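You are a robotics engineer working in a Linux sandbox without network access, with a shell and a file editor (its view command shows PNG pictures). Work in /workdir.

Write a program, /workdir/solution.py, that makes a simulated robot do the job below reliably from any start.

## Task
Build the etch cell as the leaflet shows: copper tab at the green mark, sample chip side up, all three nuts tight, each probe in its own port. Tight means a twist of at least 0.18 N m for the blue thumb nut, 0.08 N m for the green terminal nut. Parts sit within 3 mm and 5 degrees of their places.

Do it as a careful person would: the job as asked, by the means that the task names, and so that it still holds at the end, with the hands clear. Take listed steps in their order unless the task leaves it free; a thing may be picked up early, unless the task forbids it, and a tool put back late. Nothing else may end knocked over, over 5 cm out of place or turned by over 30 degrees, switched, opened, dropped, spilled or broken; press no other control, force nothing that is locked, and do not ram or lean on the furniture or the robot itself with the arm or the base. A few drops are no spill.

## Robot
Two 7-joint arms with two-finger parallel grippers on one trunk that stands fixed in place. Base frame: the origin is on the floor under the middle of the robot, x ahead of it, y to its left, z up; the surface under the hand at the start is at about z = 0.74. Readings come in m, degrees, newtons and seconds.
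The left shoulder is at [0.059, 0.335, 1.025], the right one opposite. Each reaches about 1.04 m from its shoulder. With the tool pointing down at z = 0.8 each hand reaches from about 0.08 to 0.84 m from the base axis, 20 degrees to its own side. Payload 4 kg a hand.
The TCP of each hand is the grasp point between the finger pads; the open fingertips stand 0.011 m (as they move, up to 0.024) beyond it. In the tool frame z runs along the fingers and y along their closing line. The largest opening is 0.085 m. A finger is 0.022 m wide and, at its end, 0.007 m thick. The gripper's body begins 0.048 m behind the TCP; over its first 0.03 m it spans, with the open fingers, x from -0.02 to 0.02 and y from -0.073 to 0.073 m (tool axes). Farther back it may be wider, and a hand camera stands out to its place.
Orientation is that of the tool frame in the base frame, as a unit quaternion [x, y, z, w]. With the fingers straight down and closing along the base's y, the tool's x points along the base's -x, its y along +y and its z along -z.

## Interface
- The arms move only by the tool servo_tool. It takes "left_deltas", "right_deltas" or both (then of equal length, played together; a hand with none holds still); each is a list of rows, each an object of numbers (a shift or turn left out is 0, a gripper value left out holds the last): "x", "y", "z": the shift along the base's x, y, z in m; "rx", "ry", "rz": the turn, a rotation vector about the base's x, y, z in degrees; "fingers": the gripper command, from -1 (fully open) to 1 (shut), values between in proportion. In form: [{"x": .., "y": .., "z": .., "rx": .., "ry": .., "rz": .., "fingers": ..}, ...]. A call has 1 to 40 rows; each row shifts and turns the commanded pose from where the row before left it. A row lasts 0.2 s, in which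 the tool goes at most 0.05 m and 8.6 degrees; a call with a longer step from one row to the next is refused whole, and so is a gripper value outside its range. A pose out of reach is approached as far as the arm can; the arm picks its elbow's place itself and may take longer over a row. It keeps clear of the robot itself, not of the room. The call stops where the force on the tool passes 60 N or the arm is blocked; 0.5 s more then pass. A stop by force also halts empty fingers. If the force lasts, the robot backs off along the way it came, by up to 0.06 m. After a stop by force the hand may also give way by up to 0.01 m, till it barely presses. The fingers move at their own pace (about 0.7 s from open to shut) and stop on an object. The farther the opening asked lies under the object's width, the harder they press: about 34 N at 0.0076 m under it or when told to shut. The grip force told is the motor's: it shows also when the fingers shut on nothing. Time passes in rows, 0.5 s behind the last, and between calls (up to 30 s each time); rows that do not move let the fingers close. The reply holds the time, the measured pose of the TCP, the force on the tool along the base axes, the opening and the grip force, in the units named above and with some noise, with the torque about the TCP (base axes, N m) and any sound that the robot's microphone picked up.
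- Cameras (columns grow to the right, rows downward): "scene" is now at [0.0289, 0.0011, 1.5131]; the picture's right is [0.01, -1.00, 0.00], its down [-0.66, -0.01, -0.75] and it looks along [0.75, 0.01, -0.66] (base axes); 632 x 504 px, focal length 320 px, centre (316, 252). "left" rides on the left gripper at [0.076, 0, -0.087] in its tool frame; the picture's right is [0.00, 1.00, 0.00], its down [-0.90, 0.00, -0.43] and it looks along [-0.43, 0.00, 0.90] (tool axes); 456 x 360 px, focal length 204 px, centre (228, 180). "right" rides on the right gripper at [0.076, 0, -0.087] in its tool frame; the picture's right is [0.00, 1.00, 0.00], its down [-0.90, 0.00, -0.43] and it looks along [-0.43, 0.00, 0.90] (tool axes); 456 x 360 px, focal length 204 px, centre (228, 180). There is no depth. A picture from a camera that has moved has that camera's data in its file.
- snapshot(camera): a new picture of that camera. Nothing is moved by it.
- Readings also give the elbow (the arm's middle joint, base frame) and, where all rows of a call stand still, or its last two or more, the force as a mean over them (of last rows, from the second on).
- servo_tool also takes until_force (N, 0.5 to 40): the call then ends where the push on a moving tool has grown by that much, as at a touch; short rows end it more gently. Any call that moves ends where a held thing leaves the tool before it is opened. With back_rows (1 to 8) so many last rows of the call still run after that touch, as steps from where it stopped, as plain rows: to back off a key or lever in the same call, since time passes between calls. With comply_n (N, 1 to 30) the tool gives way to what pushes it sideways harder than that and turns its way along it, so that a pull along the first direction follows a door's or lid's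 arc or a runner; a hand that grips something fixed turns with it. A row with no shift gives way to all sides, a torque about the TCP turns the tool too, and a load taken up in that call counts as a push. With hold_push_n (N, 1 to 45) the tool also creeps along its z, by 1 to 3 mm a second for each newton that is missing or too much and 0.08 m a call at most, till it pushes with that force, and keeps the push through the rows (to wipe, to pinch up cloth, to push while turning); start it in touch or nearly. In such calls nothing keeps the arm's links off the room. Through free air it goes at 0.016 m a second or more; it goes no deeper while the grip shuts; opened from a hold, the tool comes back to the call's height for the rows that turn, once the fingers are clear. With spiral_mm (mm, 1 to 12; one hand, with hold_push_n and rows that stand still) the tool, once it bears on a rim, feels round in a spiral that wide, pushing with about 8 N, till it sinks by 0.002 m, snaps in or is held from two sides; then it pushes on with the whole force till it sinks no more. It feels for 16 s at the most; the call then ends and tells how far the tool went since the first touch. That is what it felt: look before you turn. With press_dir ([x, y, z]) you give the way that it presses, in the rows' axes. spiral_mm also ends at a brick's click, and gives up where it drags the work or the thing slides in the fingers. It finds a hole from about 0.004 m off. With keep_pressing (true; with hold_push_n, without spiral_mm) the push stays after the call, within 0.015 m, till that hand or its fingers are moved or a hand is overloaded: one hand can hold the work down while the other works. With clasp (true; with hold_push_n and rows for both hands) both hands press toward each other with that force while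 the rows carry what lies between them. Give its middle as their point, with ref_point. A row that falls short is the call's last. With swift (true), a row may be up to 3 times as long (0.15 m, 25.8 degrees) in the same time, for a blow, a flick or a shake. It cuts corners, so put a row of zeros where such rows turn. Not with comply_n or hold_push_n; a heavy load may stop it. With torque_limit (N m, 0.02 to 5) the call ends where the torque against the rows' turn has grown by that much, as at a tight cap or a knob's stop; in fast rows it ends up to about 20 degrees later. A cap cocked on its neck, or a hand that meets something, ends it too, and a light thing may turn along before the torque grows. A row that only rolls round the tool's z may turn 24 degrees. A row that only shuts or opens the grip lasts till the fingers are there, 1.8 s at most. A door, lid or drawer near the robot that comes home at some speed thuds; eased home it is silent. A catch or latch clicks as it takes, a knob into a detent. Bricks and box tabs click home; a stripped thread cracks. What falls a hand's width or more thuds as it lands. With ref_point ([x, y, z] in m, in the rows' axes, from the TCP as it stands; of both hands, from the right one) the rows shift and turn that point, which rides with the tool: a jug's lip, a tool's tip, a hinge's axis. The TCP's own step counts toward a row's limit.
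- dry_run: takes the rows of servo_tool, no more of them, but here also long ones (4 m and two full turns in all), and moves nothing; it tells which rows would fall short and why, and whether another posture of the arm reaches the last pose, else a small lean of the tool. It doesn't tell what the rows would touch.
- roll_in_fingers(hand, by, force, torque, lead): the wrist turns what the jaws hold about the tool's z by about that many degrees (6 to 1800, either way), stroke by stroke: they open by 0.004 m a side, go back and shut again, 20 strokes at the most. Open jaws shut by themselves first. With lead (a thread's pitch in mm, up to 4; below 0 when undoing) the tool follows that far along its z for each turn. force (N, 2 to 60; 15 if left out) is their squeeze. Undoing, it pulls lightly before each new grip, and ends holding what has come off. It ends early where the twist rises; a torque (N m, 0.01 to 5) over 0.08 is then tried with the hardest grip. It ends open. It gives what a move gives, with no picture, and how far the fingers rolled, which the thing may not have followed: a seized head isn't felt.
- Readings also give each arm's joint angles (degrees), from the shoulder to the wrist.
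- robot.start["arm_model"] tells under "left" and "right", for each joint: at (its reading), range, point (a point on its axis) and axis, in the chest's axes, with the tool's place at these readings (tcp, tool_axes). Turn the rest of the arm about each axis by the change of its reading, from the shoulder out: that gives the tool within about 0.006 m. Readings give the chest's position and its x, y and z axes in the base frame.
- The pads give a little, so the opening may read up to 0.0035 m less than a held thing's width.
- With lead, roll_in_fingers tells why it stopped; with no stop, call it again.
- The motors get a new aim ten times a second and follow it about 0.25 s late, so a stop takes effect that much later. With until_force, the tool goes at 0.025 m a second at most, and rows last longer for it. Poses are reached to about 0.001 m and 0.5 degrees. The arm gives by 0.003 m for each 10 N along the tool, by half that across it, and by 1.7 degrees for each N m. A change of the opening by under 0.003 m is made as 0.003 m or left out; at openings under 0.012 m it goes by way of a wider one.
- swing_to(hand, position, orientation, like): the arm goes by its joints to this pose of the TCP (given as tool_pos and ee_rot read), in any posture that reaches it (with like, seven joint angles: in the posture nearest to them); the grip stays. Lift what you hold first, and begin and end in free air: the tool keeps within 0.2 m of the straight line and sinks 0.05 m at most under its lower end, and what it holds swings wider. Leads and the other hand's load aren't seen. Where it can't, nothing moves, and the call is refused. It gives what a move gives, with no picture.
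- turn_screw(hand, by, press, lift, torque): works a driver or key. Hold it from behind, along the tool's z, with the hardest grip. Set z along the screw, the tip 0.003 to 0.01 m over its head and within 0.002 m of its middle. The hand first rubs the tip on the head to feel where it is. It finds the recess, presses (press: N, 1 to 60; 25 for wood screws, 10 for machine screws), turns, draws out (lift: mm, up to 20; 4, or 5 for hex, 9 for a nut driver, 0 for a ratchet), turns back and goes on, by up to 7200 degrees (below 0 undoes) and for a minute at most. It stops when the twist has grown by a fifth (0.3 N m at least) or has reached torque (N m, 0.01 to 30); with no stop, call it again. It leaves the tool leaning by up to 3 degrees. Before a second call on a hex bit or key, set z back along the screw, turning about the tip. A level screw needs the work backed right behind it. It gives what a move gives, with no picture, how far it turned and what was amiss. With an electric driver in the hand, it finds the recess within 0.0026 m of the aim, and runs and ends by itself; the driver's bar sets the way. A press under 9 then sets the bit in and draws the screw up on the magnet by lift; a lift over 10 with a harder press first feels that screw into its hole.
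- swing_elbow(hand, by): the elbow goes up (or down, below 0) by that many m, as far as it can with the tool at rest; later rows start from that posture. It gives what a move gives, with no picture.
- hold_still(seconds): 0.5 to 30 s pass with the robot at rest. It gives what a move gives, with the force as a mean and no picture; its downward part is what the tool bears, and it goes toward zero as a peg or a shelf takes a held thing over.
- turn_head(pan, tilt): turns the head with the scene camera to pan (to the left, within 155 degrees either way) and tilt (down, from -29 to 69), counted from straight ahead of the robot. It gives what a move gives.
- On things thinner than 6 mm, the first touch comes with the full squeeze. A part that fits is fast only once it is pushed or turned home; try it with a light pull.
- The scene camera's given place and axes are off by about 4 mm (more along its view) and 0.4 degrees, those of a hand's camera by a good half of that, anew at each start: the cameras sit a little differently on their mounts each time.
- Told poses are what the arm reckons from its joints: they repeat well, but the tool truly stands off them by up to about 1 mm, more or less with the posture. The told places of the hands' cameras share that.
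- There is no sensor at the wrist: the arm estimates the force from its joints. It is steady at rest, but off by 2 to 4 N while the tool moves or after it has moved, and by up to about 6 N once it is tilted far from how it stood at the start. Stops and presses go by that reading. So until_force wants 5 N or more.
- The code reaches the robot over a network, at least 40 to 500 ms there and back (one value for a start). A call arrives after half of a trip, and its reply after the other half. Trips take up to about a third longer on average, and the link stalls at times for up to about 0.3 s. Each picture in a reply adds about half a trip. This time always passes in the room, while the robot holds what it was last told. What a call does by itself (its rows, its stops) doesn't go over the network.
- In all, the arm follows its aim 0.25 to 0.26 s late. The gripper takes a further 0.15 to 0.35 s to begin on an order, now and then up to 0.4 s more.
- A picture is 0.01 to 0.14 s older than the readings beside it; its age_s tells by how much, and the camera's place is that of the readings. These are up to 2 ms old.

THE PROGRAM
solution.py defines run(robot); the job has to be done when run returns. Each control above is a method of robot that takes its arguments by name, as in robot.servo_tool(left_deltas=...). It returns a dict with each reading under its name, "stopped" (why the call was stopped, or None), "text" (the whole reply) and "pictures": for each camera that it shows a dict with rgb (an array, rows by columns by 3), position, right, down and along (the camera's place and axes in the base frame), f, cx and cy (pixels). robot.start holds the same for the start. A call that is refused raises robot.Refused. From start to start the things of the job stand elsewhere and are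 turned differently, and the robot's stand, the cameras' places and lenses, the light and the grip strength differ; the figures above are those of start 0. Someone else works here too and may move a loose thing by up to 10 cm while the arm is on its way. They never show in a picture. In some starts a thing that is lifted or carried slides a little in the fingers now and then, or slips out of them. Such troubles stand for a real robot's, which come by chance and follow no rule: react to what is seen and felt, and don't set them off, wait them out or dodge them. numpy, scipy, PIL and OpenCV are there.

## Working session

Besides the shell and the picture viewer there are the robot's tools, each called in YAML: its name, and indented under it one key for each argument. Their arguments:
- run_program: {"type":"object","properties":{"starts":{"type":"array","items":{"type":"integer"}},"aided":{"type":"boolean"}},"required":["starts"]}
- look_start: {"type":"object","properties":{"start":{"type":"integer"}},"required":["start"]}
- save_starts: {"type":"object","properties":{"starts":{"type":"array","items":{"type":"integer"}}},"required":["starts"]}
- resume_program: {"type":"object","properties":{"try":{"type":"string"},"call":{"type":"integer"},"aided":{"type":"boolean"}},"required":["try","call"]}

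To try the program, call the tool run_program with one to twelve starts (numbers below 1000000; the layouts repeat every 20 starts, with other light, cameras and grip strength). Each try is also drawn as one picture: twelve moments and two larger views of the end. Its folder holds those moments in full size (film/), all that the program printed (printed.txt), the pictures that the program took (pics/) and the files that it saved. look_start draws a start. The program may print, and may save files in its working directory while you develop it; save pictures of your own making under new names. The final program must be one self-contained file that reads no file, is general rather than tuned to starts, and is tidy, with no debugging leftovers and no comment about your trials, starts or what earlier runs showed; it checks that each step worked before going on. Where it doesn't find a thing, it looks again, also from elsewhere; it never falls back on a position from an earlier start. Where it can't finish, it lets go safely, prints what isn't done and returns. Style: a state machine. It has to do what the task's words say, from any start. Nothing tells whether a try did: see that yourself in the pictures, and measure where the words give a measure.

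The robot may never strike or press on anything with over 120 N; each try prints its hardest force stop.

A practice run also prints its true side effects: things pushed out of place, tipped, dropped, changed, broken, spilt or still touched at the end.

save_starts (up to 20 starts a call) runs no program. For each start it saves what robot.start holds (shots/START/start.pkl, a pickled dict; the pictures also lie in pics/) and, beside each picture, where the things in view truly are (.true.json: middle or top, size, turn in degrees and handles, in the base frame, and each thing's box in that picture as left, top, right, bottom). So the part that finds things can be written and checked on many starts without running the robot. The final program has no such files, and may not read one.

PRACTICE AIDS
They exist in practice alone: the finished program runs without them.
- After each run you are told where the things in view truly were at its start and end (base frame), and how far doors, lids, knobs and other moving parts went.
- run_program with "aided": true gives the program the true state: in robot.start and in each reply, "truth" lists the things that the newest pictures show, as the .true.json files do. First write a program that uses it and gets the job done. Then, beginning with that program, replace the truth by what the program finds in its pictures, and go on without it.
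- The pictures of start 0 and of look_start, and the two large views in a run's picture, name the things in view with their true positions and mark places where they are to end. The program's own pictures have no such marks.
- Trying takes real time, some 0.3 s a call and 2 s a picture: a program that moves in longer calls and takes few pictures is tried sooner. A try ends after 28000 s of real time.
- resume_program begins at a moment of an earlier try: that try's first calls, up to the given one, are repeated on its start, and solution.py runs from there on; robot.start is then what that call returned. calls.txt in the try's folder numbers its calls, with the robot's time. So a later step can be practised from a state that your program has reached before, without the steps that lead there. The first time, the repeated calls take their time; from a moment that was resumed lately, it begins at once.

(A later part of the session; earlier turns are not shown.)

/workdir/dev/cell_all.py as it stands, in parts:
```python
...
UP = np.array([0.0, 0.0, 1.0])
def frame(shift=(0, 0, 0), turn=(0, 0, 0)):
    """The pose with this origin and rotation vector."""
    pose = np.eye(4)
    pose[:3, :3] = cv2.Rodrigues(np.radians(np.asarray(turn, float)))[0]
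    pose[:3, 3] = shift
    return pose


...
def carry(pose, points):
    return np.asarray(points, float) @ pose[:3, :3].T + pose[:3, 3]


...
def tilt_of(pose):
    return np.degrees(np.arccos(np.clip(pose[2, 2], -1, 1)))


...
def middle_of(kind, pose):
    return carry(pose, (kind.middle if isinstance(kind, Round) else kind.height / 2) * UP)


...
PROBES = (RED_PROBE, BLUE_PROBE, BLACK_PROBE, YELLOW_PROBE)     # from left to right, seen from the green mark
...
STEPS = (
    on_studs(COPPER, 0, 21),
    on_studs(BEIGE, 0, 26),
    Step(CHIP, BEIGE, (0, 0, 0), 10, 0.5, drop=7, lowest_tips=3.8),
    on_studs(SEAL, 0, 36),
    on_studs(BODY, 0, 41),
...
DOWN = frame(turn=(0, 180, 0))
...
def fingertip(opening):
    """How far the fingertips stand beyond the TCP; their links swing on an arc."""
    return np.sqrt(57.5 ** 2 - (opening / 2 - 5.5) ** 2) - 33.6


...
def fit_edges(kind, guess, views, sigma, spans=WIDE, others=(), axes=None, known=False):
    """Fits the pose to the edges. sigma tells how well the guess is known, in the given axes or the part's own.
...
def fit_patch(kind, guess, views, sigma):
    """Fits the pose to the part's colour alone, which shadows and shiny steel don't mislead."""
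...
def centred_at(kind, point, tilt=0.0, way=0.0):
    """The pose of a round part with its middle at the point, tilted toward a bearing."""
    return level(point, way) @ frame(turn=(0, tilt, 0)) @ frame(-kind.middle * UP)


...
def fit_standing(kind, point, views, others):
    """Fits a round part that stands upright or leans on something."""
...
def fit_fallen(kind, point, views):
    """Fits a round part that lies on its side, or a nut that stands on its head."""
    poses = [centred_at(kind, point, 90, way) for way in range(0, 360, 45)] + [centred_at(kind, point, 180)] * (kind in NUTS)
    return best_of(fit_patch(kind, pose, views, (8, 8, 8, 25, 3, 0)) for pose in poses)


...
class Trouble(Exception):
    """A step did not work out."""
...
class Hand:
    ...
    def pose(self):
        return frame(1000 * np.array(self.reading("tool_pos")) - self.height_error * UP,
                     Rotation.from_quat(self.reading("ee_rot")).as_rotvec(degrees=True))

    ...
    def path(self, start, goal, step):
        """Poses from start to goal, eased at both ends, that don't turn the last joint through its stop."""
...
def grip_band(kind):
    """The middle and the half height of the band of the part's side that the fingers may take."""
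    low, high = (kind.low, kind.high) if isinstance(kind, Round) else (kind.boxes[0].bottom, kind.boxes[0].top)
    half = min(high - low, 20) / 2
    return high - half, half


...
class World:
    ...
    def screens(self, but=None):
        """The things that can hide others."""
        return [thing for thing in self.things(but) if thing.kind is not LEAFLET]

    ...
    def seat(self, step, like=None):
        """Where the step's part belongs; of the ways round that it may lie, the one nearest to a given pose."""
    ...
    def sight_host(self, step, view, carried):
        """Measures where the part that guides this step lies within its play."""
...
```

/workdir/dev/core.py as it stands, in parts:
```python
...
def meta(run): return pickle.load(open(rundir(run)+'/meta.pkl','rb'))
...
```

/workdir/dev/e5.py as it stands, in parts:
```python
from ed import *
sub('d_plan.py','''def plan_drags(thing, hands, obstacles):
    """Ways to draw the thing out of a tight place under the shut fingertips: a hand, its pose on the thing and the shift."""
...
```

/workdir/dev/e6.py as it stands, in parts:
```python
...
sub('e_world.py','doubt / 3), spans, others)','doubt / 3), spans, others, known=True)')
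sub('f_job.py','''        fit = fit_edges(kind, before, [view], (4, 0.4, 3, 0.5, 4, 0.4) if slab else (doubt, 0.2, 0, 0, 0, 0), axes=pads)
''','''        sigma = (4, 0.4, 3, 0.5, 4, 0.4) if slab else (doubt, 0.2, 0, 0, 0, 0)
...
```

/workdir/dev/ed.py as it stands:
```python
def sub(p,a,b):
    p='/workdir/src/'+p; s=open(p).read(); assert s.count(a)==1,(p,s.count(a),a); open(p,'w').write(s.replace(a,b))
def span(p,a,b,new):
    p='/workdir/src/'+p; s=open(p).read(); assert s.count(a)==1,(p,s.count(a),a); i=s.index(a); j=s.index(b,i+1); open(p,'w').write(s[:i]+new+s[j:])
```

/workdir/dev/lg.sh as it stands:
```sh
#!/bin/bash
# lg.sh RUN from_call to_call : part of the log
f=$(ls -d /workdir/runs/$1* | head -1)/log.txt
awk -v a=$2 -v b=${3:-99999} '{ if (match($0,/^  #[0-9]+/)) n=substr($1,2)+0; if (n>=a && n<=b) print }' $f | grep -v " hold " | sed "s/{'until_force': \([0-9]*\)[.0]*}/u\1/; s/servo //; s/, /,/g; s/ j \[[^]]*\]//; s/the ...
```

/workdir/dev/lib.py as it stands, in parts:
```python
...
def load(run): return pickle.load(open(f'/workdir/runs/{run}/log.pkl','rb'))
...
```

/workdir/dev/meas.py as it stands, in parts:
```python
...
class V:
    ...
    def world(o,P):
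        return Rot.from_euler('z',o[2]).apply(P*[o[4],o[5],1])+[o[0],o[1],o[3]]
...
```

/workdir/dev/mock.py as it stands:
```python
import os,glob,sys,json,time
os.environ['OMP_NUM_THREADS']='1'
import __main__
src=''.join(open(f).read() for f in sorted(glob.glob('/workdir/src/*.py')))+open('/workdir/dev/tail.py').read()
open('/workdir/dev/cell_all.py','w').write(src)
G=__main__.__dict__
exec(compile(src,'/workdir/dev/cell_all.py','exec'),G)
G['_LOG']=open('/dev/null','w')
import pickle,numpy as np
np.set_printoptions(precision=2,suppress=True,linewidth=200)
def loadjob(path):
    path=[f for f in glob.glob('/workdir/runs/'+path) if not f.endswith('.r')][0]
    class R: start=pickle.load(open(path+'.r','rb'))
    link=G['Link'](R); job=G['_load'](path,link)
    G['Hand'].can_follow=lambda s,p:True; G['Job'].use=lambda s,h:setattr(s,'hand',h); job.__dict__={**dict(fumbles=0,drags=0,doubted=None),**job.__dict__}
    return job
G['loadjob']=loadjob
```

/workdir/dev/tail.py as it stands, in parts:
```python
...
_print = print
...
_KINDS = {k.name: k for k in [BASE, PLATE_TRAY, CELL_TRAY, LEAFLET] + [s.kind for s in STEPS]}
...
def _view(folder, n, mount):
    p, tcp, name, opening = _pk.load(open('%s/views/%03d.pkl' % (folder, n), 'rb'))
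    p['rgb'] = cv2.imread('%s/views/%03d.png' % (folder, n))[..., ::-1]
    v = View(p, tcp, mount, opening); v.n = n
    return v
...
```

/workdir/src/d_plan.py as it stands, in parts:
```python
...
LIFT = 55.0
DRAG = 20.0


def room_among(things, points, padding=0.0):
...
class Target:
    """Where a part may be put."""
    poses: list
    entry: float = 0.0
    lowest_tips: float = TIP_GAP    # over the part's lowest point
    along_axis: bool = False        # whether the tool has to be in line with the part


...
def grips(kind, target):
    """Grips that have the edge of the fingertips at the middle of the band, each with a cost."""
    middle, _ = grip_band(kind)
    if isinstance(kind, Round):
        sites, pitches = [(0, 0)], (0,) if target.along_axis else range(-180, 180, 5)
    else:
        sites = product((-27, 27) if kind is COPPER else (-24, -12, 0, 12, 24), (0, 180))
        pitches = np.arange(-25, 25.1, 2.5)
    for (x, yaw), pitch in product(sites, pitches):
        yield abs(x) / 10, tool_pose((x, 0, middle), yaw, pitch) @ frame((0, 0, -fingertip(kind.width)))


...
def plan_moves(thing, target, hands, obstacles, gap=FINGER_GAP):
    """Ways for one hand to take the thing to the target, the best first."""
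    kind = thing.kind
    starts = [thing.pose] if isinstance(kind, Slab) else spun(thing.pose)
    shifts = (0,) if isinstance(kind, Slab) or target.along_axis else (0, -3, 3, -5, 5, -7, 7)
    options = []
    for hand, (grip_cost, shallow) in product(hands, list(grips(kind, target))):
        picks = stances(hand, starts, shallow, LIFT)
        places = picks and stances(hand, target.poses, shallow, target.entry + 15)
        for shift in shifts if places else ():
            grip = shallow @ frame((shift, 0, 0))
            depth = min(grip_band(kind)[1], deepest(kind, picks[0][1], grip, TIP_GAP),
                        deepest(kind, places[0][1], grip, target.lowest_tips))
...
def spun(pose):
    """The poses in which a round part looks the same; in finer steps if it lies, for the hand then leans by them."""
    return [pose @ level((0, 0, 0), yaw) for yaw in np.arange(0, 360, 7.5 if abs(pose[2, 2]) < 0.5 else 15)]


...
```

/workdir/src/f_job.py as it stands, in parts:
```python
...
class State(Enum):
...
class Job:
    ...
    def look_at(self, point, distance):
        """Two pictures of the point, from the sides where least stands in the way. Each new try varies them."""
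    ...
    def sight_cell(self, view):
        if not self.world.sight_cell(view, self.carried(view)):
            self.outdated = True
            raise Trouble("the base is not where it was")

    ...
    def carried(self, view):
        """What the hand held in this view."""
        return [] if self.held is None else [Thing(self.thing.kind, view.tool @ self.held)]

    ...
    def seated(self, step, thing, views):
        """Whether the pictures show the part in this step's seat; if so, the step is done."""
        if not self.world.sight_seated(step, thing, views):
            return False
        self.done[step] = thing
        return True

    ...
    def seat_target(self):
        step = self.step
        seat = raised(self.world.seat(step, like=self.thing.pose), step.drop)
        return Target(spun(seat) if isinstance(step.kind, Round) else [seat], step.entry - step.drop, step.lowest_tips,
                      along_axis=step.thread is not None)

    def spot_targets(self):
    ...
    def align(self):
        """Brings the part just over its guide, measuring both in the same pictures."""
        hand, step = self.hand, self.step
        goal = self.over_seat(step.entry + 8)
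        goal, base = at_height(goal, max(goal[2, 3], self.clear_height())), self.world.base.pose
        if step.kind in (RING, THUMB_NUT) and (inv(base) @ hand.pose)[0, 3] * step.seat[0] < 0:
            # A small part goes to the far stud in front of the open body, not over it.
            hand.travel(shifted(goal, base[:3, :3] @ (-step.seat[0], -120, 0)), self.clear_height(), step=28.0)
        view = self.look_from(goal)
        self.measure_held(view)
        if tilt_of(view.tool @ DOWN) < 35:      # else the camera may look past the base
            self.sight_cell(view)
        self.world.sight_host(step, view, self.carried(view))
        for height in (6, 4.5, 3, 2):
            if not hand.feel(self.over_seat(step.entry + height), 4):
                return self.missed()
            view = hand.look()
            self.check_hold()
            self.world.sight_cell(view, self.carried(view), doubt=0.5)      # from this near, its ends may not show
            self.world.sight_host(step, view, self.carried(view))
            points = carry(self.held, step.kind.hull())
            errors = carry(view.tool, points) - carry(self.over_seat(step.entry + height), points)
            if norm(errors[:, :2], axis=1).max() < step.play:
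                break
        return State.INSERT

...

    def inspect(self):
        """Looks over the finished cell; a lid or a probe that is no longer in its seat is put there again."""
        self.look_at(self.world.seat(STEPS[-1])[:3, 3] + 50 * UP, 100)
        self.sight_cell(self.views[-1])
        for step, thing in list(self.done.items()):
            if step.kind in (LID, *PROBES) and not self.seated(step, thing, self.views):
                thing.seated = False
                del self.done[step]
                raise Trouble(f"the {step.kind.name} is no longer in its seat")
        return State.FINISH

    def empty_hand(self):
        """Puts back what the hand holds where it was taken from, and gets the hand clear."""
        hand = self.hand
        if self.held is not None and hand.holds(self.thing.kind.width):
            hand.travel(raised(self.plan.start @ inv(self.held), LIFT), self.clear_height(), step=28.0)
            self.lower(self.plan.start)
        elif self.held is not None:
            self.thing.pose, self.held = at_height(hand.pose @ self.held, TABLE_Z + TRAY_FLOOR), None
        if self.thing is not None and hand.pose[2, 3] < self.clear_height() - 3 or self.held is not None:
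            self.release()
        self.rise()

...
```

View /workdir/pics/a.png

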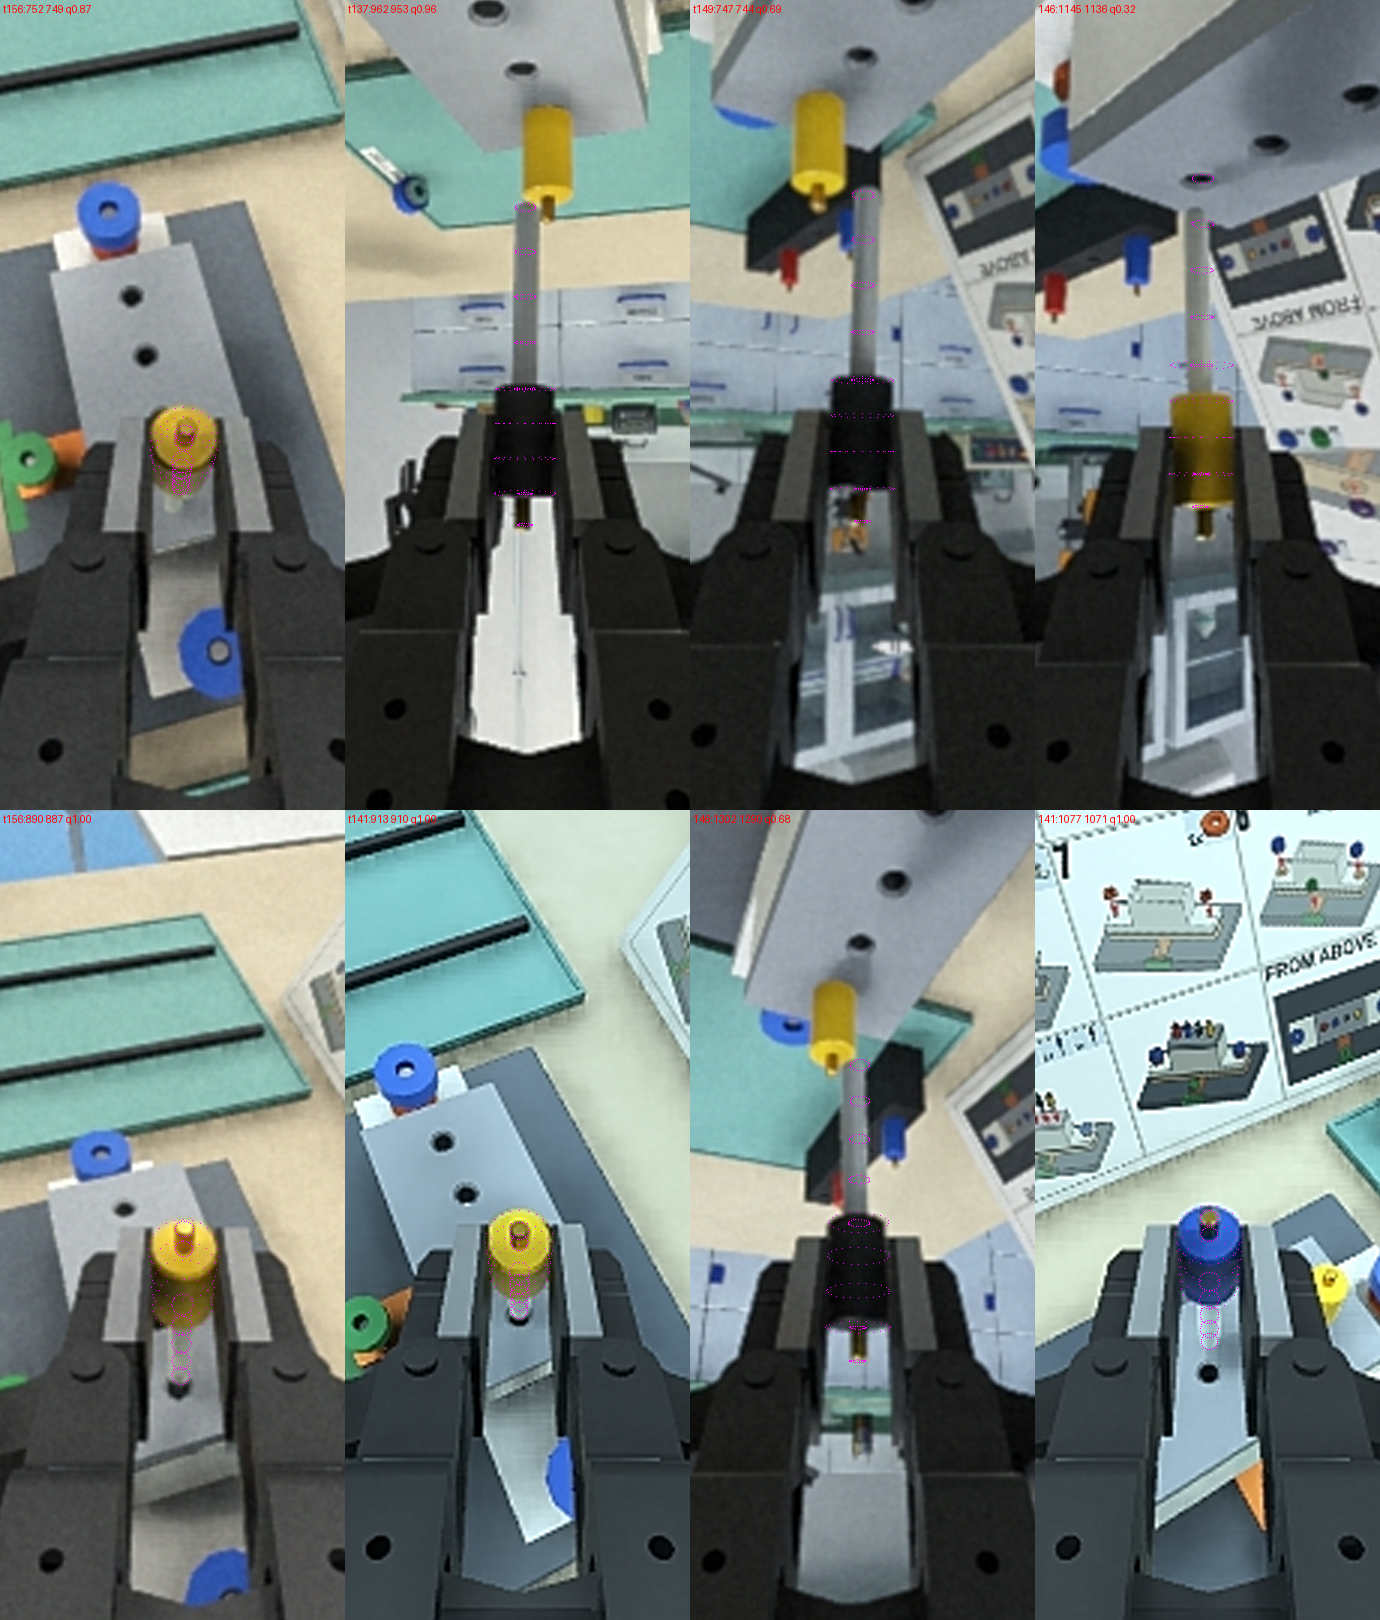

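```bash
cd /workdir/dev; cat > tw.py <<'E'
import mock,sys,glob,os,pickle,re
for d in sorted(glob.glob('/workdir/runs/02[46]_*')):
    if not os.path.exists(d+'/meta.pkl'): continue
    M=pickle.load(open(d+'/meta.pkl','rb'))
    for f in sorted(glob.glob(d+'/states/*_ALIGN')):
        n=int(os.path.basename(f)[:4])
        try: job=loadjob(f[len('/workdir/runs/'):])
        except Exception as e: continue
        k=job.thing.kind
        if k not in PROBES or job.misses: continue
        tool=job.plan.goal@job.plan.grip
        if tilt_of(tool@DOWN)<25 or tool[2,0]<0: continue
        w={'red':'counter','blue':'reference','black':'heat','yellow':'gas'}[k.name.split()[0]]
        ns=[m for m in sorted(M['meta']) if m>=n][:2]; out=[]
        for m in ns:
            v=_view(d,m,M['mounts'][M['meta'][m][0]])
            if not 10<M['meta'][m][1]<17: break
            T=[t for t in pickle.load(open(d+'/views/%03d.tru'%m,'rb')) if w in t['name']]
            before=v.tool@job.held; plumb=np.degrees(np.arctan2(-v.tool[2,0],-v.tool[2,2])); pads=v.tool@frame((fingertip(k.width)-grip_band(k)[1])*UP,(0,plumb,0))
            a=fit_edges(k,before,[v],(.6,.2,0,0,0,0),axes=pads,known=True); b=fit_edges(k,before,[v],(.6,.2,0,3,3,3),axes=pads,known=True)
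            c=T and 1000*np.array(T[0]['centre'])
            out.append('%d q%.2f/%.2f dtip %s tilt %.1f true %s dc %s'%(m,a.quality,b.quality,carry(inv(v.tool),b.pose[:3,3]).round(1)-carry(inv(v.tool),a.pose[:3,3]).round(1),tilt_of(b.pose),T and T[0]['tilt'],T and (c-carry(b.pose,37.5*UP)).round(1)))
        _print(d[-3:],k.name[:4],'%.0f'%tilt_of(tool@DOWN),' || '.join(out),flush=True)
E
python3 tw.py
```

```text
120 blue 55 1149 q1.00/1.00 dtip [0.1 0.4 0.4] tilt 89.7 true 90 dc [-0.2 -0.2  0.6] || 1152 q0.95/0.89 dtip [-2.1 -1.1 -2.3] tilt 3.0 true 1 dc [0.9 1.4 1. ]
121 yell 55 1014 q0.59/1.00 dtip [-0.1  1.6 -0.1] tilt 90.2 true 90 dc [-1.   1.4  0.5] || 1017 q0.77/0.97 dtip [-0.3  1.5 -0.4] tilt 1.9 true 2 dc [ 0.3 -0.1  0.8]
131 red  60 1304 q0.93/0.97 dtip [0.  0.4 0.1] tilt 89.9 true 90 dc [-0.4 -1.2  0.2] || 1307 q0.82/0.89 dtip [-1.7  0.3 -2.2] tilt 2.8 true 1 dc [ 0.2 -1.3  0.8]
133 blue 55 1154 q1.00/1.00 dtip [-0.1  0.1 -0.1] tilt 90.1 true 90 dc [-1.5  0.9  0.3] || 1157 q0.95/0.97 dtip [-0.2  0.5 -0.2] tilt 1.1 true 0 dc [-0.5 -0.2  1.5]
141 yell 45 837 q0.90/1.00 dtip [-0.1  2.1 -0.1] tilt 90.0 true 90 dc [ 0.5 -0.5  0.2]
141 yell 50 907 q1.00/1.00 dtip [-0.3  0.  -0.4] tilt 90.3 true 90 dc [-0.5  0.1  0.4] || 910 q1.00/1.00 dtip [-0.2 -0.2 -0.1] tilt 0.1 true 0 dc [-0.5  0.2  0.4]
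141 blue 60 1067 q1.00/1.00 dtip [0.1 0.  0.3] tilt 89.8 true 90 dc [-0.6 -0.1 -0.3] || 1071 q1.00/1.00 dtip [ 0.2 -0.1  0.1] tilt 0.4 true 0 dc [ 0.4 -0.6 -0.2]
143 red  65 1310 q1.00/1.00 dtip [-0.1 -0.5  0.4] tilt 89.7 true 90 dc [ 0.7 -1.1  0.3] || 1313 q1.00/1.00 dtip [ 0.1 -0.4  0.1] tilt 0.7 true 1 dc [-0.2  0.6  0.6]
146 yell 65 1080 q0.97/0.95 dtip [ 0.   0.  -0.1] tilt 90.0 true 90 dc [-1.   0.6  0.1]
152 yell 60 1164 q0.85/1.00 dtip [-0.2  0.6 -0.3] tilt 90.3 true 90 dc [-2.1  2.4 -0.3] || 1167 q0.87/0.95 dtip [0.  1.4 0. ] tilt 1.1 true 1 dc [-1.4  0.5  2.8]
152 red  60 1749 q1.00/1.00 dtip [0.1 0.3 0.3] tilt 89.6 true 90 dc [ 0.1  1.5 -0.1]
152 red  65 1859 q1.00/1.00 dtip [ 0.1 -0.1  0.6] tilt 89.5 true 90 dc [-0.3  1.8 -0.1] || 1862 q1.00/1.00 dtip [ 0.2 -0.1  0.2] tilt 1.1 true 0 dc [-0.8  0.9  0.3]
153 yell 55 782 q0.97/1.00 dtip [ 0.  -0.4  0. ] tilt 89.3 true 90 dc [-0.3 -1.  -0.5]
156 yell 50 746 q1.00/0.93 dtip [0.  1.4 0. ] tilt 84.8 true 90 dc [ 1.3 -1.3  1.2] || 749 q0.87/0.89 dtip [ 7.3 -1.3  5. ] tilt 7.6 true 5 dc [-1.3 -5.6 -2.8]
156 yell 65 884 q0.97/0.97 dtip [ 0.  -0.3  0.1] tilt 89.6 true 90 dc [ 0.1  0.1 -1.2] || 887 q1.00/1.00 dtip [0.1 0.2 0.1] tilt 0.4 true 0 dc [ 0.5  0.2 -1. ]
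156 blac 45 950 q1.00/1.00 dtip [0.1 0.6 0.1] tilt 87.5 true 90 dc [ 0.3 -0.3 -0.4]
156 blue 65 1164 q0.92/0.95 dtip [-0.2 -0.7 -0.1] tilt 90.0 true 90 dc [-0.1  1.5 -0.8] || 1167 q0.82/1.00 dtip [ 0.5 -0.5  0.6] tilt 1.3 true 1 dc [-0.4  0.8 -0.7]
```

```bash
cd /workdir/dev; cat > e9.py <<'E'
from ed import *
sub('d_plan.py','''    along_axis: bool = False        # whether the tool has to be in line with the part
''','''    pitches: range = ANY_PITCH      # of the tool against a round part's axis; over 0 the camera is on the upper side
''')
sub('d_plan.py','''DRAG = 20.0
''','''DRAG = 20.0
ANY_PITCH, CAMERA_ABOVE, IN_LINE = range(-180, 180, 5), range(-25, 90, 5), range(1)
''')
sub('d_plan.py','''[(0, 0)], (0,) if target.along_axis else range(-180, 180, 5)''','''[(0, 0)], target.pitches''')
sub('d_plan.py','''isinstance(kind, Slab) or target.along_axis else''','''isinstance(kind, Slab) or target.pitches == IN_LINE else''')
sub('f_job.py','''        return Target(spun(seat) if isinstance(step.kind, Round) else [seat], step.entry - step.drop, step.lowest_tips,
                      along_axis=step.thread is not None)
''','''        # Only from above can the camera tell where a probe's tip is.
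        pitches = IN_LINE if step.thread else CAMERA_ABOVE if step.kind in PROBES else ANY_PITCH
        return Target(spun(seat) if isinstance(step.kind, Round) else [seat], step.entry - step.drop, step.lowest_tips, pitches)
''')
sub('f_job.py','''        if tilt_of(view.tool @ DOWN) < 35:      # else the camera may look past the base
            self.sight_cell(view)
        self.world.sight_host(step, view, self.carried(view))
''','''        steep = tilt_of(view.tool @ DOWN) < 35      # else the camera sees too little of the cell to measure it
        if steep:
            self.sight_cell(view)
            self.world.sight_host(step, view, self.carried(view))
''')
sub('f_job.py','''            self.world.sight_cell(view, self.carried(view), doubt=0.5)      # from this near, its ends may not show
            self.world.sight_host(step, view, self.carried(view))
''','''            if steep:
                self.world.sight_cell(view, self.carried(view), doubt=0.5)      # from this near, its ends may not show
                self.world.sight_host(step, view, self.carried(view))
''')
span('f_job.py','    def inspect(self):','    def empty_hand','''    def inspect(self):
        """Looks over the finished cell; a probe that is no longer in its port is put there again."""
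        ports = [step for step in STEPS if step.kind in PROBES]
        self.look_at(np.mean([middle_of(step.kind, self.world.seat(step)) for step in ports], axis=0), 100)
        self.sight_cell(self.views[-1])
        for step in ports:
            if not self.seated(step, self.done[step], self.views):
                self.done.pop(step).seated = False
                raise Trouble(f"the {step.kind.name} is no longer in its port")
        return State.FINISH

''')
E
python3 e9.py; ./lg.sh 026_start152 440 640 150 | grep -v "^  #\|probe\|edge " | head -70; python3 land.py 026 4 45 3.5 152:459:ring 152:462:ring 152:470:ring 152:480:ring 152:500:ring 152:520:ring 152:540:ring 152:560:ring
```

```text
    any orange ring [442,445] q0.98 [664.7 -449.0 740.8 y0.0 t0.0] d(-1.95 -7.58 -1.23 | 0.0 0.0 0.0)
== CHOOSE orange ring call 445 real 836
== PICK orange ring call 446 real 837
    plan right seat grip (-0.00 0.00 -24.34 | 0.0 0.0 0.0) take [664.7 -449.0 764.3 y-120.0 t0.0] leave [667.1 -119.6 817.3 y-90.0 t0.0]
    round orange ring [450] q0.93 [664.1 -448.8 740.0 y-120.0 t0.0] d(0.07 -0.68 0.00 | 0.0 0.0 0.0)
== ALIGN orange ring call 456 real 850
      heard: thud
DROP orange ring [666.9 -130.0 856.5 y-91.1 t0.2]
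PRINT orange ring: the right hand did not get where it was sent: DEV drop
== RECOVER orange ring call 458 real 859
== NEXT_STEP orange ring call 458 real 859
== LOCATE orange ring call 458 real 859
    any orange ring [462,465] q-23.80 [667.4 -131.2 735.6 y-88.9 t79.9] d(0.52 -1.21 -12.41 | 60.3 62.8 -72.2)
== SEARCH orange ring call 465 real 868
PRINT orange ring: looking for it
    any orange ring [465] q0.83 [612.8 -49.4 854.3 y-89.1 t76.0] d(-2.83 -7.62 66.81 | 57.6 59.7 -74.1)
== LOCATE orange ring call 465 real 869
    any orange ring [470,473] q-42.55 [612.5 -53.9 841.9 y-92.1 t78.2] d(-0.38 -2.03 -10.55 | 63.4 58.5 -77.4)
== SEARCH orange ring call 473 real 882
PRINT orange ring: looking for it
    any orange ring [470,473] q0.86 [667.7 -165.7 744.0 y-85.6 t81.8] d(0.45 -2.70 -8.51 | 56.8 67.2 -66.5)
    any orange ring [470,473] q0.48 [652.7 57.0 763.2 y-89.0 t23.1] d(-0.86 0.23 10.73 | -3.6 25.2 -85.4)
    any orange ring [470,473] q0.42 [657.2 40.4 846.1 y-0.6 t43.8] d(-3.70 0.02 -1.35 | -2.3 43.7 0.4)
    any orange ring [470,473] q0.17 [637.5 43.8 848.8 y-176.3 t78.0] d(2.74 0.08 1.28 | 109.9 8.0 -135.7)
    any orange ring [473,470] q0.23 [601.8 -17.8 845.8 y-176.2 t35.0] d(-0.64 2.16 -1.75 | 9.8 51.4 -166.0)
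    any orange ring [470,473] q0.63 [617.1 -29.7 797.8 y87.9 t113.3] d(2.68 3.92 10.32 | 89.4 84.1 -59.7)
    any orange ring [470,473] q0.84 [667.5 -163.5 747.7 y-86.1 t81.6] d(-3.71 -21.60 -39.80 | 57.4 66.6 -67.3)
== LOCATE orange ring call 473 real 886
    any orange ring [480,477] q0.87 [669.1 -161.1 745.5 y52.1 t114.0] d(1.21 4.82 -2.95 | 113.0 61.0 -71.2)
== SEARCH orange ring call 480 real 901
PRINT orange ring: looking for it
    any orange ring [477,480] q-0.01 [709.3 -155.5 846.0 y34.4 t94.1] d(1.86 0.61 -1.47 | 118.6 25.9 -110.8)
    any orange ring [480,477] q0.87 [669.2 -161.1 745.7 y50.9 t114.6] d(-1.11 -0.21 -6.77 | 115.3 59.7 -72.1)
    any orange ring [477,480] q0.52 [672.7 -162.0 761.3 y58.5 t79.7] d(-12.61 -2.42 -26.24 | -14.0 79.4 27.2)
    any orange ring [480] q0.65 [616.2 -40.2 772.4 y178.0 t39.2] d(-5.35 3.92 -15.11 | 57.8 15.4 -167.9)
    any orange ring [477] q-76.74 [620.2 -39.1 829.0 y-133.0 t89.5] d(-16.50 16.98 -18.47 | 97.7 44.6 -98.6)
    any orange ring [480] q0.91 [668.1 -149.3 788.5 y92.5 t79.3] d(0.45 -24.56 -58.98 | -64.8 58.8 77.6)
== LOCATE orange ring call 480 real 905
    any orange ring [484,487] q0.97 [668.2 -166.3 742.9 y92.4 t72.7] d(0.36 -19.42 -43.62 | -59.6 54.0 80.1)
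== SEARCH orange ring call 487 real 916
PRINT orange ring: looking for it
    any orange ring [487] q0.83 [613.6 -55.8 857.9 y-88.9 t79.6] d(-2.08 -12.40 70.43 | 60.0 62.6 -72.2)
== LOCATE orange ring call 487 real 917
    any orange ring [495,492] q-21.11 [613.7 -60.2 843.9 y-92.0 t72.5] d(-0.06 -1.95 -11.99 | 58.9 54.3 -79.5)
== SEARCH orange ring call 495 real 928
PRINT orange ring: looking for it
PRINT orange ring: it does not get any nearer to its seat
== RECOVER orange ring call 495 real 928
== NEXT_STEP orange ring call 495 real 928
== LOCATE orange ring call 495 real 928
    any orange ring [499,502] q-24.58 [614.2 -64.7 847.2 y-88.9 t109.6] d(0.51 -6.40 -8.72 | -85.2 82.4 60.5)
== SEARCH orange ring call 502 real 938
PRINT orange ring: looking for it
    any orange ring [499,502] q0.46 [666.9 55.9 766.9 y0.0 t0.0] d(-4.88 -2.28 14.42 | 0.0 0.0 0.0)
    any orange ring [499,502] q0.48 [653.6 42.2 847.7 y-178.6 t32.6] d(-2.16 -1.17 0.23 | -50.2 4.0 -172.3)
    any orange ring [499,502] q0.44 [619.8 -24.1 814.9 y114.2 t96.8] d(-4.77 -3.74 -32.63 | 70.3 77.8 -65.5)
    any orange ring [499,502] q0.12 [628.7 38.0 848.7 y-175.5 t95.8] d(-1.90 0.12 1.18 | -7.1 95.6 7.1)
    any orange ring [499,502] q0.10 [629.4 -111.2 846.6 y-37.6 t97.4] d(4.29 -0.52 -0.90 | -118.1 32.8 104.2)
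    any orange ring [502,499] q0.30 [594.1 -24.7 852.3 y-88.9 t38.0] d(-1.98 3.41 4.77 | 34.0 25.0 -87.4)
    any orange ring [499,502] q0.75 [668.3 -170.1 744.7 y-86.6 t96.4] d(4.19 -7.35 -7.83 | -79.1 70.7 71.1)
    any orange ring [499,502] q0.66 [615.5 -30.5 798.9 y-90.0 t17.9] d(1.93 3.12 11.39 | 14.3 13.8 -89.3)
    any orange ring [499,502] q0.55 [654.5 -142.0 788.5 y-89.7 t38.2] d(5.06 0.86 1.00 | 31.1 28.7 -86.6)
    any orange ring [506] q0.76 [663.0 66.1 761.1 y0.0 t0.0] d(-1.21 -3.10 8.62 | 0.0 0.0 0.0)
    any orange ring [515] q-12.84 [820.8 -295.2 749.5 y-39.3 t91.0] d(4.36 1.90 -3.01 | -109.2 33.0 107.4)
    any orange ring [515] q0.60 [777.5 -297.9 787.7 y15.1 t86.5] d(-9.79 11.30 0.19 | 12.7 85.7 -10.3)
    any orange ring [509,512,515] q0.15 [656.0 -194.9 783.2 y78.5 t81.7] d(0.71 1.54 -4.26 | -46.3 72.5 56.0)
    any orange ring [509,512,515] q-0.19 [661.3 -207.1 785.7 y47.4 t84.4] d(-6.50 6.38 -1.83 | -36.7 78.5 40.1)
    any orange ring [506] q0.67 [651.4 37.9 814.9 y-101.6 t99.6] d(6.03 16.97 -32.58 | -58.5 85.7 47.0)
    any orange ring [506,509] q-0.19 [636.7 -106.3 849.6 y-90.3 t100.6] d(-0.48 -2.38 2.13 | -76.6 77.3 63.6)
    any orange ring [509,512,515] q-0.17 [639.8 -242.0 844.8 y-175.3 t77.9] d(2.78 2.31 -2.71 | 108.7 9.9 -134.8)
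152:459:ring 462 ([0.667, -0.161, 0.742], 101.0, 180) edge q0.00 mid [ 668. -120.  797.] axis [-0.02 -0.02  1.  ]
152:462:ring 462 ([0.667, -0.161, 0.742], 101.0, 180) edge q0.00 mid [ 668. -120.  797.] axis [-0.02 -0.02  1.  ]
152:470:ring 470 ([0.655, 0.051, 0.796], 153.0, 0) any q0.48 mid [654.  56. 766.] axis [ 0.32 -0.23  0.92]
152:480:ring 480 ([0.667, -0.161, 0.742], 101.0, 180) any q0.87 mid [ 668. -163.  745.] axis [-0.49 -0.77 -0.42]
152:500:ring 502 ([0.655, 0.051, 0.796], 153.0, 0) any q0.46 mid [667.  56. 769.] axis [0. 0. 1.]
152:520:ring 522 ([0.667, -0.161, 0.742], 101.0, 180) any q0.91 mid [ 668. -163.  744.] axis [0.3  0.87 0.39]
152:540:ring 540 ([0.667, -0.161, 0.742], 101.0, 180) any q0.86 mid [ 668. -164.  744.] axis [0.08 0.24 0.97]
152:560:ring 570 ([0.667, -0.161, 0.742], 101.0, 180) any q0.88 mid [ 668. -164.  746.] axis [0.27 0.25 0.93]
```

View /workdir/pics/a.png

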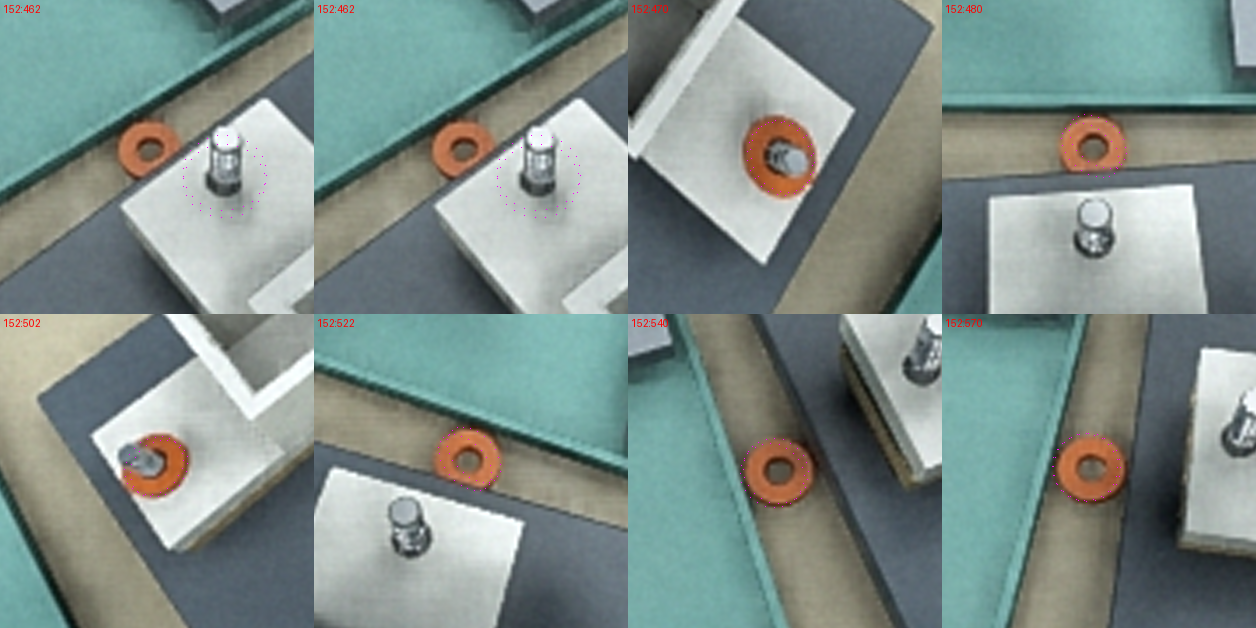

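```bash
cd /workdir/dev; cat > rr.py <<'E'
import mock,sys,glob,os,pickle,re,time
NAME={'orange ring':'ring','purple chip sample':'chip'}
half=int(sys.argv[1]); i=0
for d in sorted(glob.glob('/workdir/runs/02[346]_*')):
    if not os.path.exists(d+'/meta.pkl') or not glob.glob(d+'/views/*.tru'): continue
    M=pickle.load(open(d+'/meta.pkl','rb')); S=sorted((int(os.path.basename(f)[:4]),f) for f in glob.glob(d+'/states/*') if not f.endswith('.r')); seen=Counter()
    for name,k,ns,G,P,q in M['fits']:
        if name!='any' or k not in NAME or len(ns)<2: continue
        kind=_KINDS[k]; g=middle_of(kind,G)
        T=[t for n in ns if os.path.exists(d+'/views/%03d.tru'%n) for t in pickle.load(open(d+'/views/%03d.tru'%n,'rb')) if NAME[k] in t['name'] and norm(1000*np.array(t['centre'])-g)<24]
        if not T: continue
        t=T[0]; c=1000*np.array(t['centre']); tt=min(t['tilt'],180-t['tilt']); to=min(tilt_of(P),180-tilt_of(P))
        good=q>.75 and norm(middle_of(kind,P)-c)<2.5 and abs(tt-to)<10
        key=(k,tuple((c/10).round()),good); seen[key]+=1
        if good and tt<5 or seen[key]>3: continue
        i+=1
        if i%2!=half: continue
        f=[f for n,f in S if n<=max(ns)][-1]
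        try: job=loadjob(f[len('/workdir/runs/'):])
        except Exception: continue
        views=[_view(d,n,M['mounts'][M['meta'][n][0]]) for n in ns]; others=[o for o in job.world.screens() if o.kind is not kind]
        e=lambda f:'q%5.2f e%4.1f dz%5.1f t%3.0f'%(max(f.quality,-1),norm((middle_of(kind,f.pose)-c)[:2]),(middle_of(kind,f.pose)-c)[2],tilt_of(f.pose))
        s=fit_standing(kind,g,views,others); fa=fit_fallen(kind,g,views); s2=fit_standing(kind,middle_of(kind,fa.pose),views,others)
        up=fit_patch(kind,centred_at(kind,middle_of(kind,fa.pose)),views,(8,8,8,0,0,0))
        _print(d[-3:],k[:3],ns[0],len(ns),c.astype(int),tt,'g%3.0f'%norm(g-c),'| st',e(s),'| fa',e(fa),'| st2',e(s2),'| up',e(up),flush=True)
E
(python3 rr.py 0 > /tmp/o1 2>&1 & python3 rr.py 1 > /tmp/o2 2>&1; wait); sort /tmp/o1 /tmp/o2 | head -70
```

```text
123 ora 326 2 [644  37 795] 0 g  6 | st q 0.79 e 0.6 dz -0.6 t 14 | fa q 0.90 e 0.6 dz  1.8 t 64 | st2 q 0.79 e 0.5 dz -0.3 t 13 | up q 0.95 e 0.5 dz  1.8 t  0
123 ora 330 2 [644  37 795] 0 g  2 | st q 0.84 e 0.5 dz  0.9 t  0 | fa q 0.92 e 0.6 dz  2.3 t 61 | st2 q 0.84 e 0.5 dz  0.9 t  0 | up q 0.96 e 0.4 dz  2.2 t  0
123 ora 41 2 [ 487 -427  742] 0 g 14 | st q 0.96 e 1.9 dz  3.9 t  0 | fa q 0.95 e 0.6 dz  2.4 t100 | st2 q 0.96 e 0.9 dz  2.2 t  0 | up q 0.94 e 0.4 dz  2.3 t  0
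123 ora 430 2 [687  20 772] 72 g 18 | st q 0.83 e 1.4 dz -1.8 t 33 | fa q 0.97 e 1.1 dz  1.4 t104 | st2 q 0.85 e 1.5 dz  1.2 t 34 | up q 0.75 e 1.2 dz  1.1 t  0
123 ora 440 2 [687  20 772] 72 g  2 | st q 0.82 e 1.7 dz  1.8 t 26 | fa q 0.98 e 1.5 dz  0.8 t 77 | st2 q 0.82 e 1.7 dz  1.7 t 26 | up q 0.79 e 2.1 dz  0.1 t  0
123 ora 467 2 [486   1 751] 90 g  4 | st q 0.52 e 1.3 dz -3.2 t  0 | fa q 0.98 e 0.5 dz  1.2 t 88 | st2 q 0.53 e 0.9 dz -0.2 t  0 | up q 0.50 e 2.4 dz -2.4 t  0
123 ora 823 3 [489   0 751] 90 g  4 | st q 0.79 e 1.5 dz  2.9 t 29 | fa q 0.96 e 1.4 dz  0.8 t 87 | st2 q 0.79 e 1.2 dz  2.2 t 29 | up q 0.63 e 3.0 dz -1.9 t  0
125 ora 41 3 [ 600 -397  750] 0 g  5 | st q 0.97 e 1.2 dz  2.4 t  0 | fa q 0.84 e 0.5 dz  2.1 t 65 | st2 q 0.97 e 1.1 dz  2.2 t  0 | up q 0.95 e 0.8 dz  2.7 t  0
127 pur 166 2 [615  67 776] 90 g  2 | st q 0.47 e 2.5 dz -3.5 t  0 | fa q 0.96 e 1.2 dz  3.7 t 89 | st2 q 0.47 e 2.4 dz -3.0 t  0 | up q 0.33 e 1.3 dz -1.9 t  0
131 ora 320 2 [ 580 -298  750] 0 g  5 | st q 0.89 e 0.9 dz  3.0 t 14 | fa q 0.90 e 0.6 dz  3.0 t 60 | st2 q 0.88 e 0.7 dz  2.9 t  0 | up q 0.96 e 0.6 dz  2.6 t  0
133 ora 343 2 [ 591 -103  763] 0 g  9 | st q 0.36 e 2.8 dz -6.9 t  0 | fa q 0.30 e 1.4 dz -1.2 t 75 | st2 q 0.37 e 1.2 dz -1.7 t  0 | up q 0.12 e 1.2 dz -1.9 t  0
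133 ora 351 2 [ 591 -103  763] 0 g 10 | st q 0.89 e 0.3 dz  2.8 t  0 | fa q 0.82 e 0.3 dz  2.0 t 63 | st2 q 0.89 e 0.2 dz  2.2 t  0 | up q 0.84 e 0.6 dz  1.5 t  0
133 ora 362 3 [ 591 -103  763] 0 g  8 | st q 0.61 e 2.1 dz -2.6 t 28 | fa q 0.70 e 1.1 dz  1.3 t 70 | st2 q 0.69 e 1.1 dz  1.3 t 39 | up q 0.59 e 0.5 dz  1.6 t  0
133 ora 41 3 [ 578 -402  750] 0 g  5 | st q 0.97 e 0.7 dz  2.6 t  0 | fa q 0.82 e 0.8 dz  2.2 t 66 | st2 q 0.97 e 0.7 dz  2.5 t  0 | up q 0.94 e 0.8 dz  2.8 t  0
133 ora 41 3 [ 617 -441  750] 0 g  5 | st q 0.95 e 0.4 dz  2.7 t  0 | fa q 0.80 e 1.2 dz  0.9 t108 | st2 q 0.95 e 0.5 dz  2.6 t  0 | up q 0.93 e 0.6 dz  2.7 t  0
133 pur 164 2 [509  15 755] 90 g  4 | st q 0.77 e 1.7 dz  2.2 t 46 | fa q 0.97 e 1.8 dz  0.5 t 89 | st2 q 0.77 e 1.5 dz  1.9 t 46 | up q 0.46 e 4.2 dz -2.4 t  0
134 pur 187 2 [605 -26 775] 50 g 21 | st q 0.85 e 0.9 dz -0.7 t 47 | fa q 0.92 e 0.6 dz -3.0 t117 | st2 q 0.85 e 0.8 dz -0.6 t 47 | up q 0.60 e 0.9 dz -0.2 t  0
134 pur 194 2 [605 -26 775] 50 g  1 | st q 0.73 e 2.3 dz  1.6 t  0 | fa q 0.97 e 0.7 dz -0.4 t124 | st2 q 0.73 e 2.3 dz  1.7 t  0 | up q 0.80 e 1.0 dz  0.4 t  0
137 ora 379 2 [ 764 -292  750] 0 g  2 | st q 0.84 e 0.8 dz  0.6 t  0 | fa q 0.93 e 0.2 dz  2.5 t 62 | st2 q 0.84 e 0.8 dz  0.7 t  0 | up q 0.97 e 0.2 dz  2.3 t  0
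137 ora 411 2 [625 -61 742] 0 g 13 | st q 0.81 e 0.9 dz  1.5 t 17 | fa q 0.96 e 3.0 dz  1.9 t 87 | st2 q 0.82 e 2.5 dz -1.4 t 16 | up q 0.84 e 3.4 dz  0.7 t  0
141 pur 170 2 [525 155 753] 0 g  0 | st q 0.17 e 0.3 dz  0.9 t  0 | fa q 0.23 e 0.8 dz  2.8 t 76 | st2 q 0.17 e 0.3 dz  1.0 t  0 | up q-0.08 e 0.5 dz  0.5 t  0
141 pur 170 2 [525 155 753] 0 g  2 | st q 0.17 e 0.3 dz  1.0 t  0 | fa q 0.20 e 3.0 dz  9.3 t 99 | st2 q 0.17 e 0.3 dz  1.2 t  0 | up q-0.10 e 0.4 dz  2.3 t  0
141 pur 174 2 [525 155 753] 0 g  3 | st q 0.95 e 1.3 dz  2.3 t  0 | fa q 0.57 e 5.8 dz -3.9 t 91 | st2 q 0.95 e 1.5 dz  0.4 t  0 | up q 0.90 e 1.0 dz  3.1 t  0
143 ora 375 2 [ 533 -109  742] 0 g 13 | st q 0.98 e 1.0 dz  4.3 t  0 | fa q 0.92 e 0.5 dz  1.5 t 60 | st2 q 0.99 e 0.4 dz  1.8 t  0 | up q 0.98 e 0.5 dz  1.5 t  0
143 ora 41 2 [ 487 -427  742] 0 g 15 | st q 0.95 e 3.1 dz  2.4 t  0 | fa q 0.94 e 0.8 dz -0.2 t100 | st2 q 0.96 e 1.5 dz -0.3 t  0 | up q 0.93 e 0.8 dz -0.1 t  0
143 pur 190 2 [485   0 755] 90 g  5 | st q 0.81 e 1.3 dz  1.3 t 49 | fa q 0.96 e 0.2 dz  1.1 t 90 | st2 q 0.81 e 1.3 dz  1.1 t 48 | up q 0.38 e 1.2 dz -1.0 t  0
149 ora 319 2 [ 579 -272  766] 0 g 19 | st q 0.61 e 7.6 dz-16.6 t  0 | fa q 0.95 e 0.2 dz  0.2 t119 | st2 q 0.96 e 0.2 dz -1.0 t  0 | up q 0.98 e 0.3 dz -0.1 t  0
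149 ora 383 2 [ 708 -478  742] 0 g  6 | st q 0.94 e 0.4 dz  2.7 t  0 | fa q 0.92 e 0.2 dz  2.7 t115 | st2 q 0.93 e 0.3 dz  2.3 t  0 | up q 0.96 e 0.2 dz  2.3 t  0
149 ora 41 2 [ 708 -478  742] 0 g 15 | st q 0.84 e 2.6 dz  5.4 t  0 | fa q 0.75 e 0.9 dz  3.7 t102 | st2 q 0.89 e 0.8 dz  2.0 t 14 | up q 0.88 e 0.9 dz  5.2 t  0
152 ora 431 2 [ 670 -428  742] 0 g  1 | st q 0.89 e 0.3 dz  2.5 t 19 | fa q 0.92 e 0.9 dz  2.1 t115 | st2 q 0.88 e 0.7 dz  2.1 t  0 | up q 0.96 e 0.7 dz  1.8 t  0
152 ora 470 2 [ 667 -161  742] 0 g 13 | st q 0.64 e 2.5 dz 12.7 t 31 | fa q 0.86 e 7.3 dz  2.3 t 82 | st2 q 0.63 e 7.8 dz  3.6 t 31 | up q 0.46 e11.0 dz -2.7 t  0
152 ora 480 2 [ 667 -161  742] 0 g 10 | st q 0.85 e 1.9 dz  1.4 t 13 | fa q 0.87 e 2.3 dz  2.5 t114 | st2 q 0.84 e 1.8 dz  0.6 t 13 | up q 0.92 e 1.8 dz  2.6 t  0
152 ora 480 2 [ 667 -161  742] 0 g 13 | st q 0.85 e 1.9 dz  1.4 t 14 | fa q 0.87 e 2.2 dz  2.7 t115 | st2 q 0.84 e 1.8 dz  0.6 t 13 | up q 0.92 e 1.8 dz  2.6 t  0
156 ora 331 2 [530 -62 742] 0 g 13 | st q 0.70 e 2.8 dz  4.3 t  0 | fa q 0.92 e 0.3 dz  2.4 t120 | st2 q 0.98 e 0.3 dz  1.3 t  0 | up q 0.97 e 0.3 dz  2.4 t  0
```

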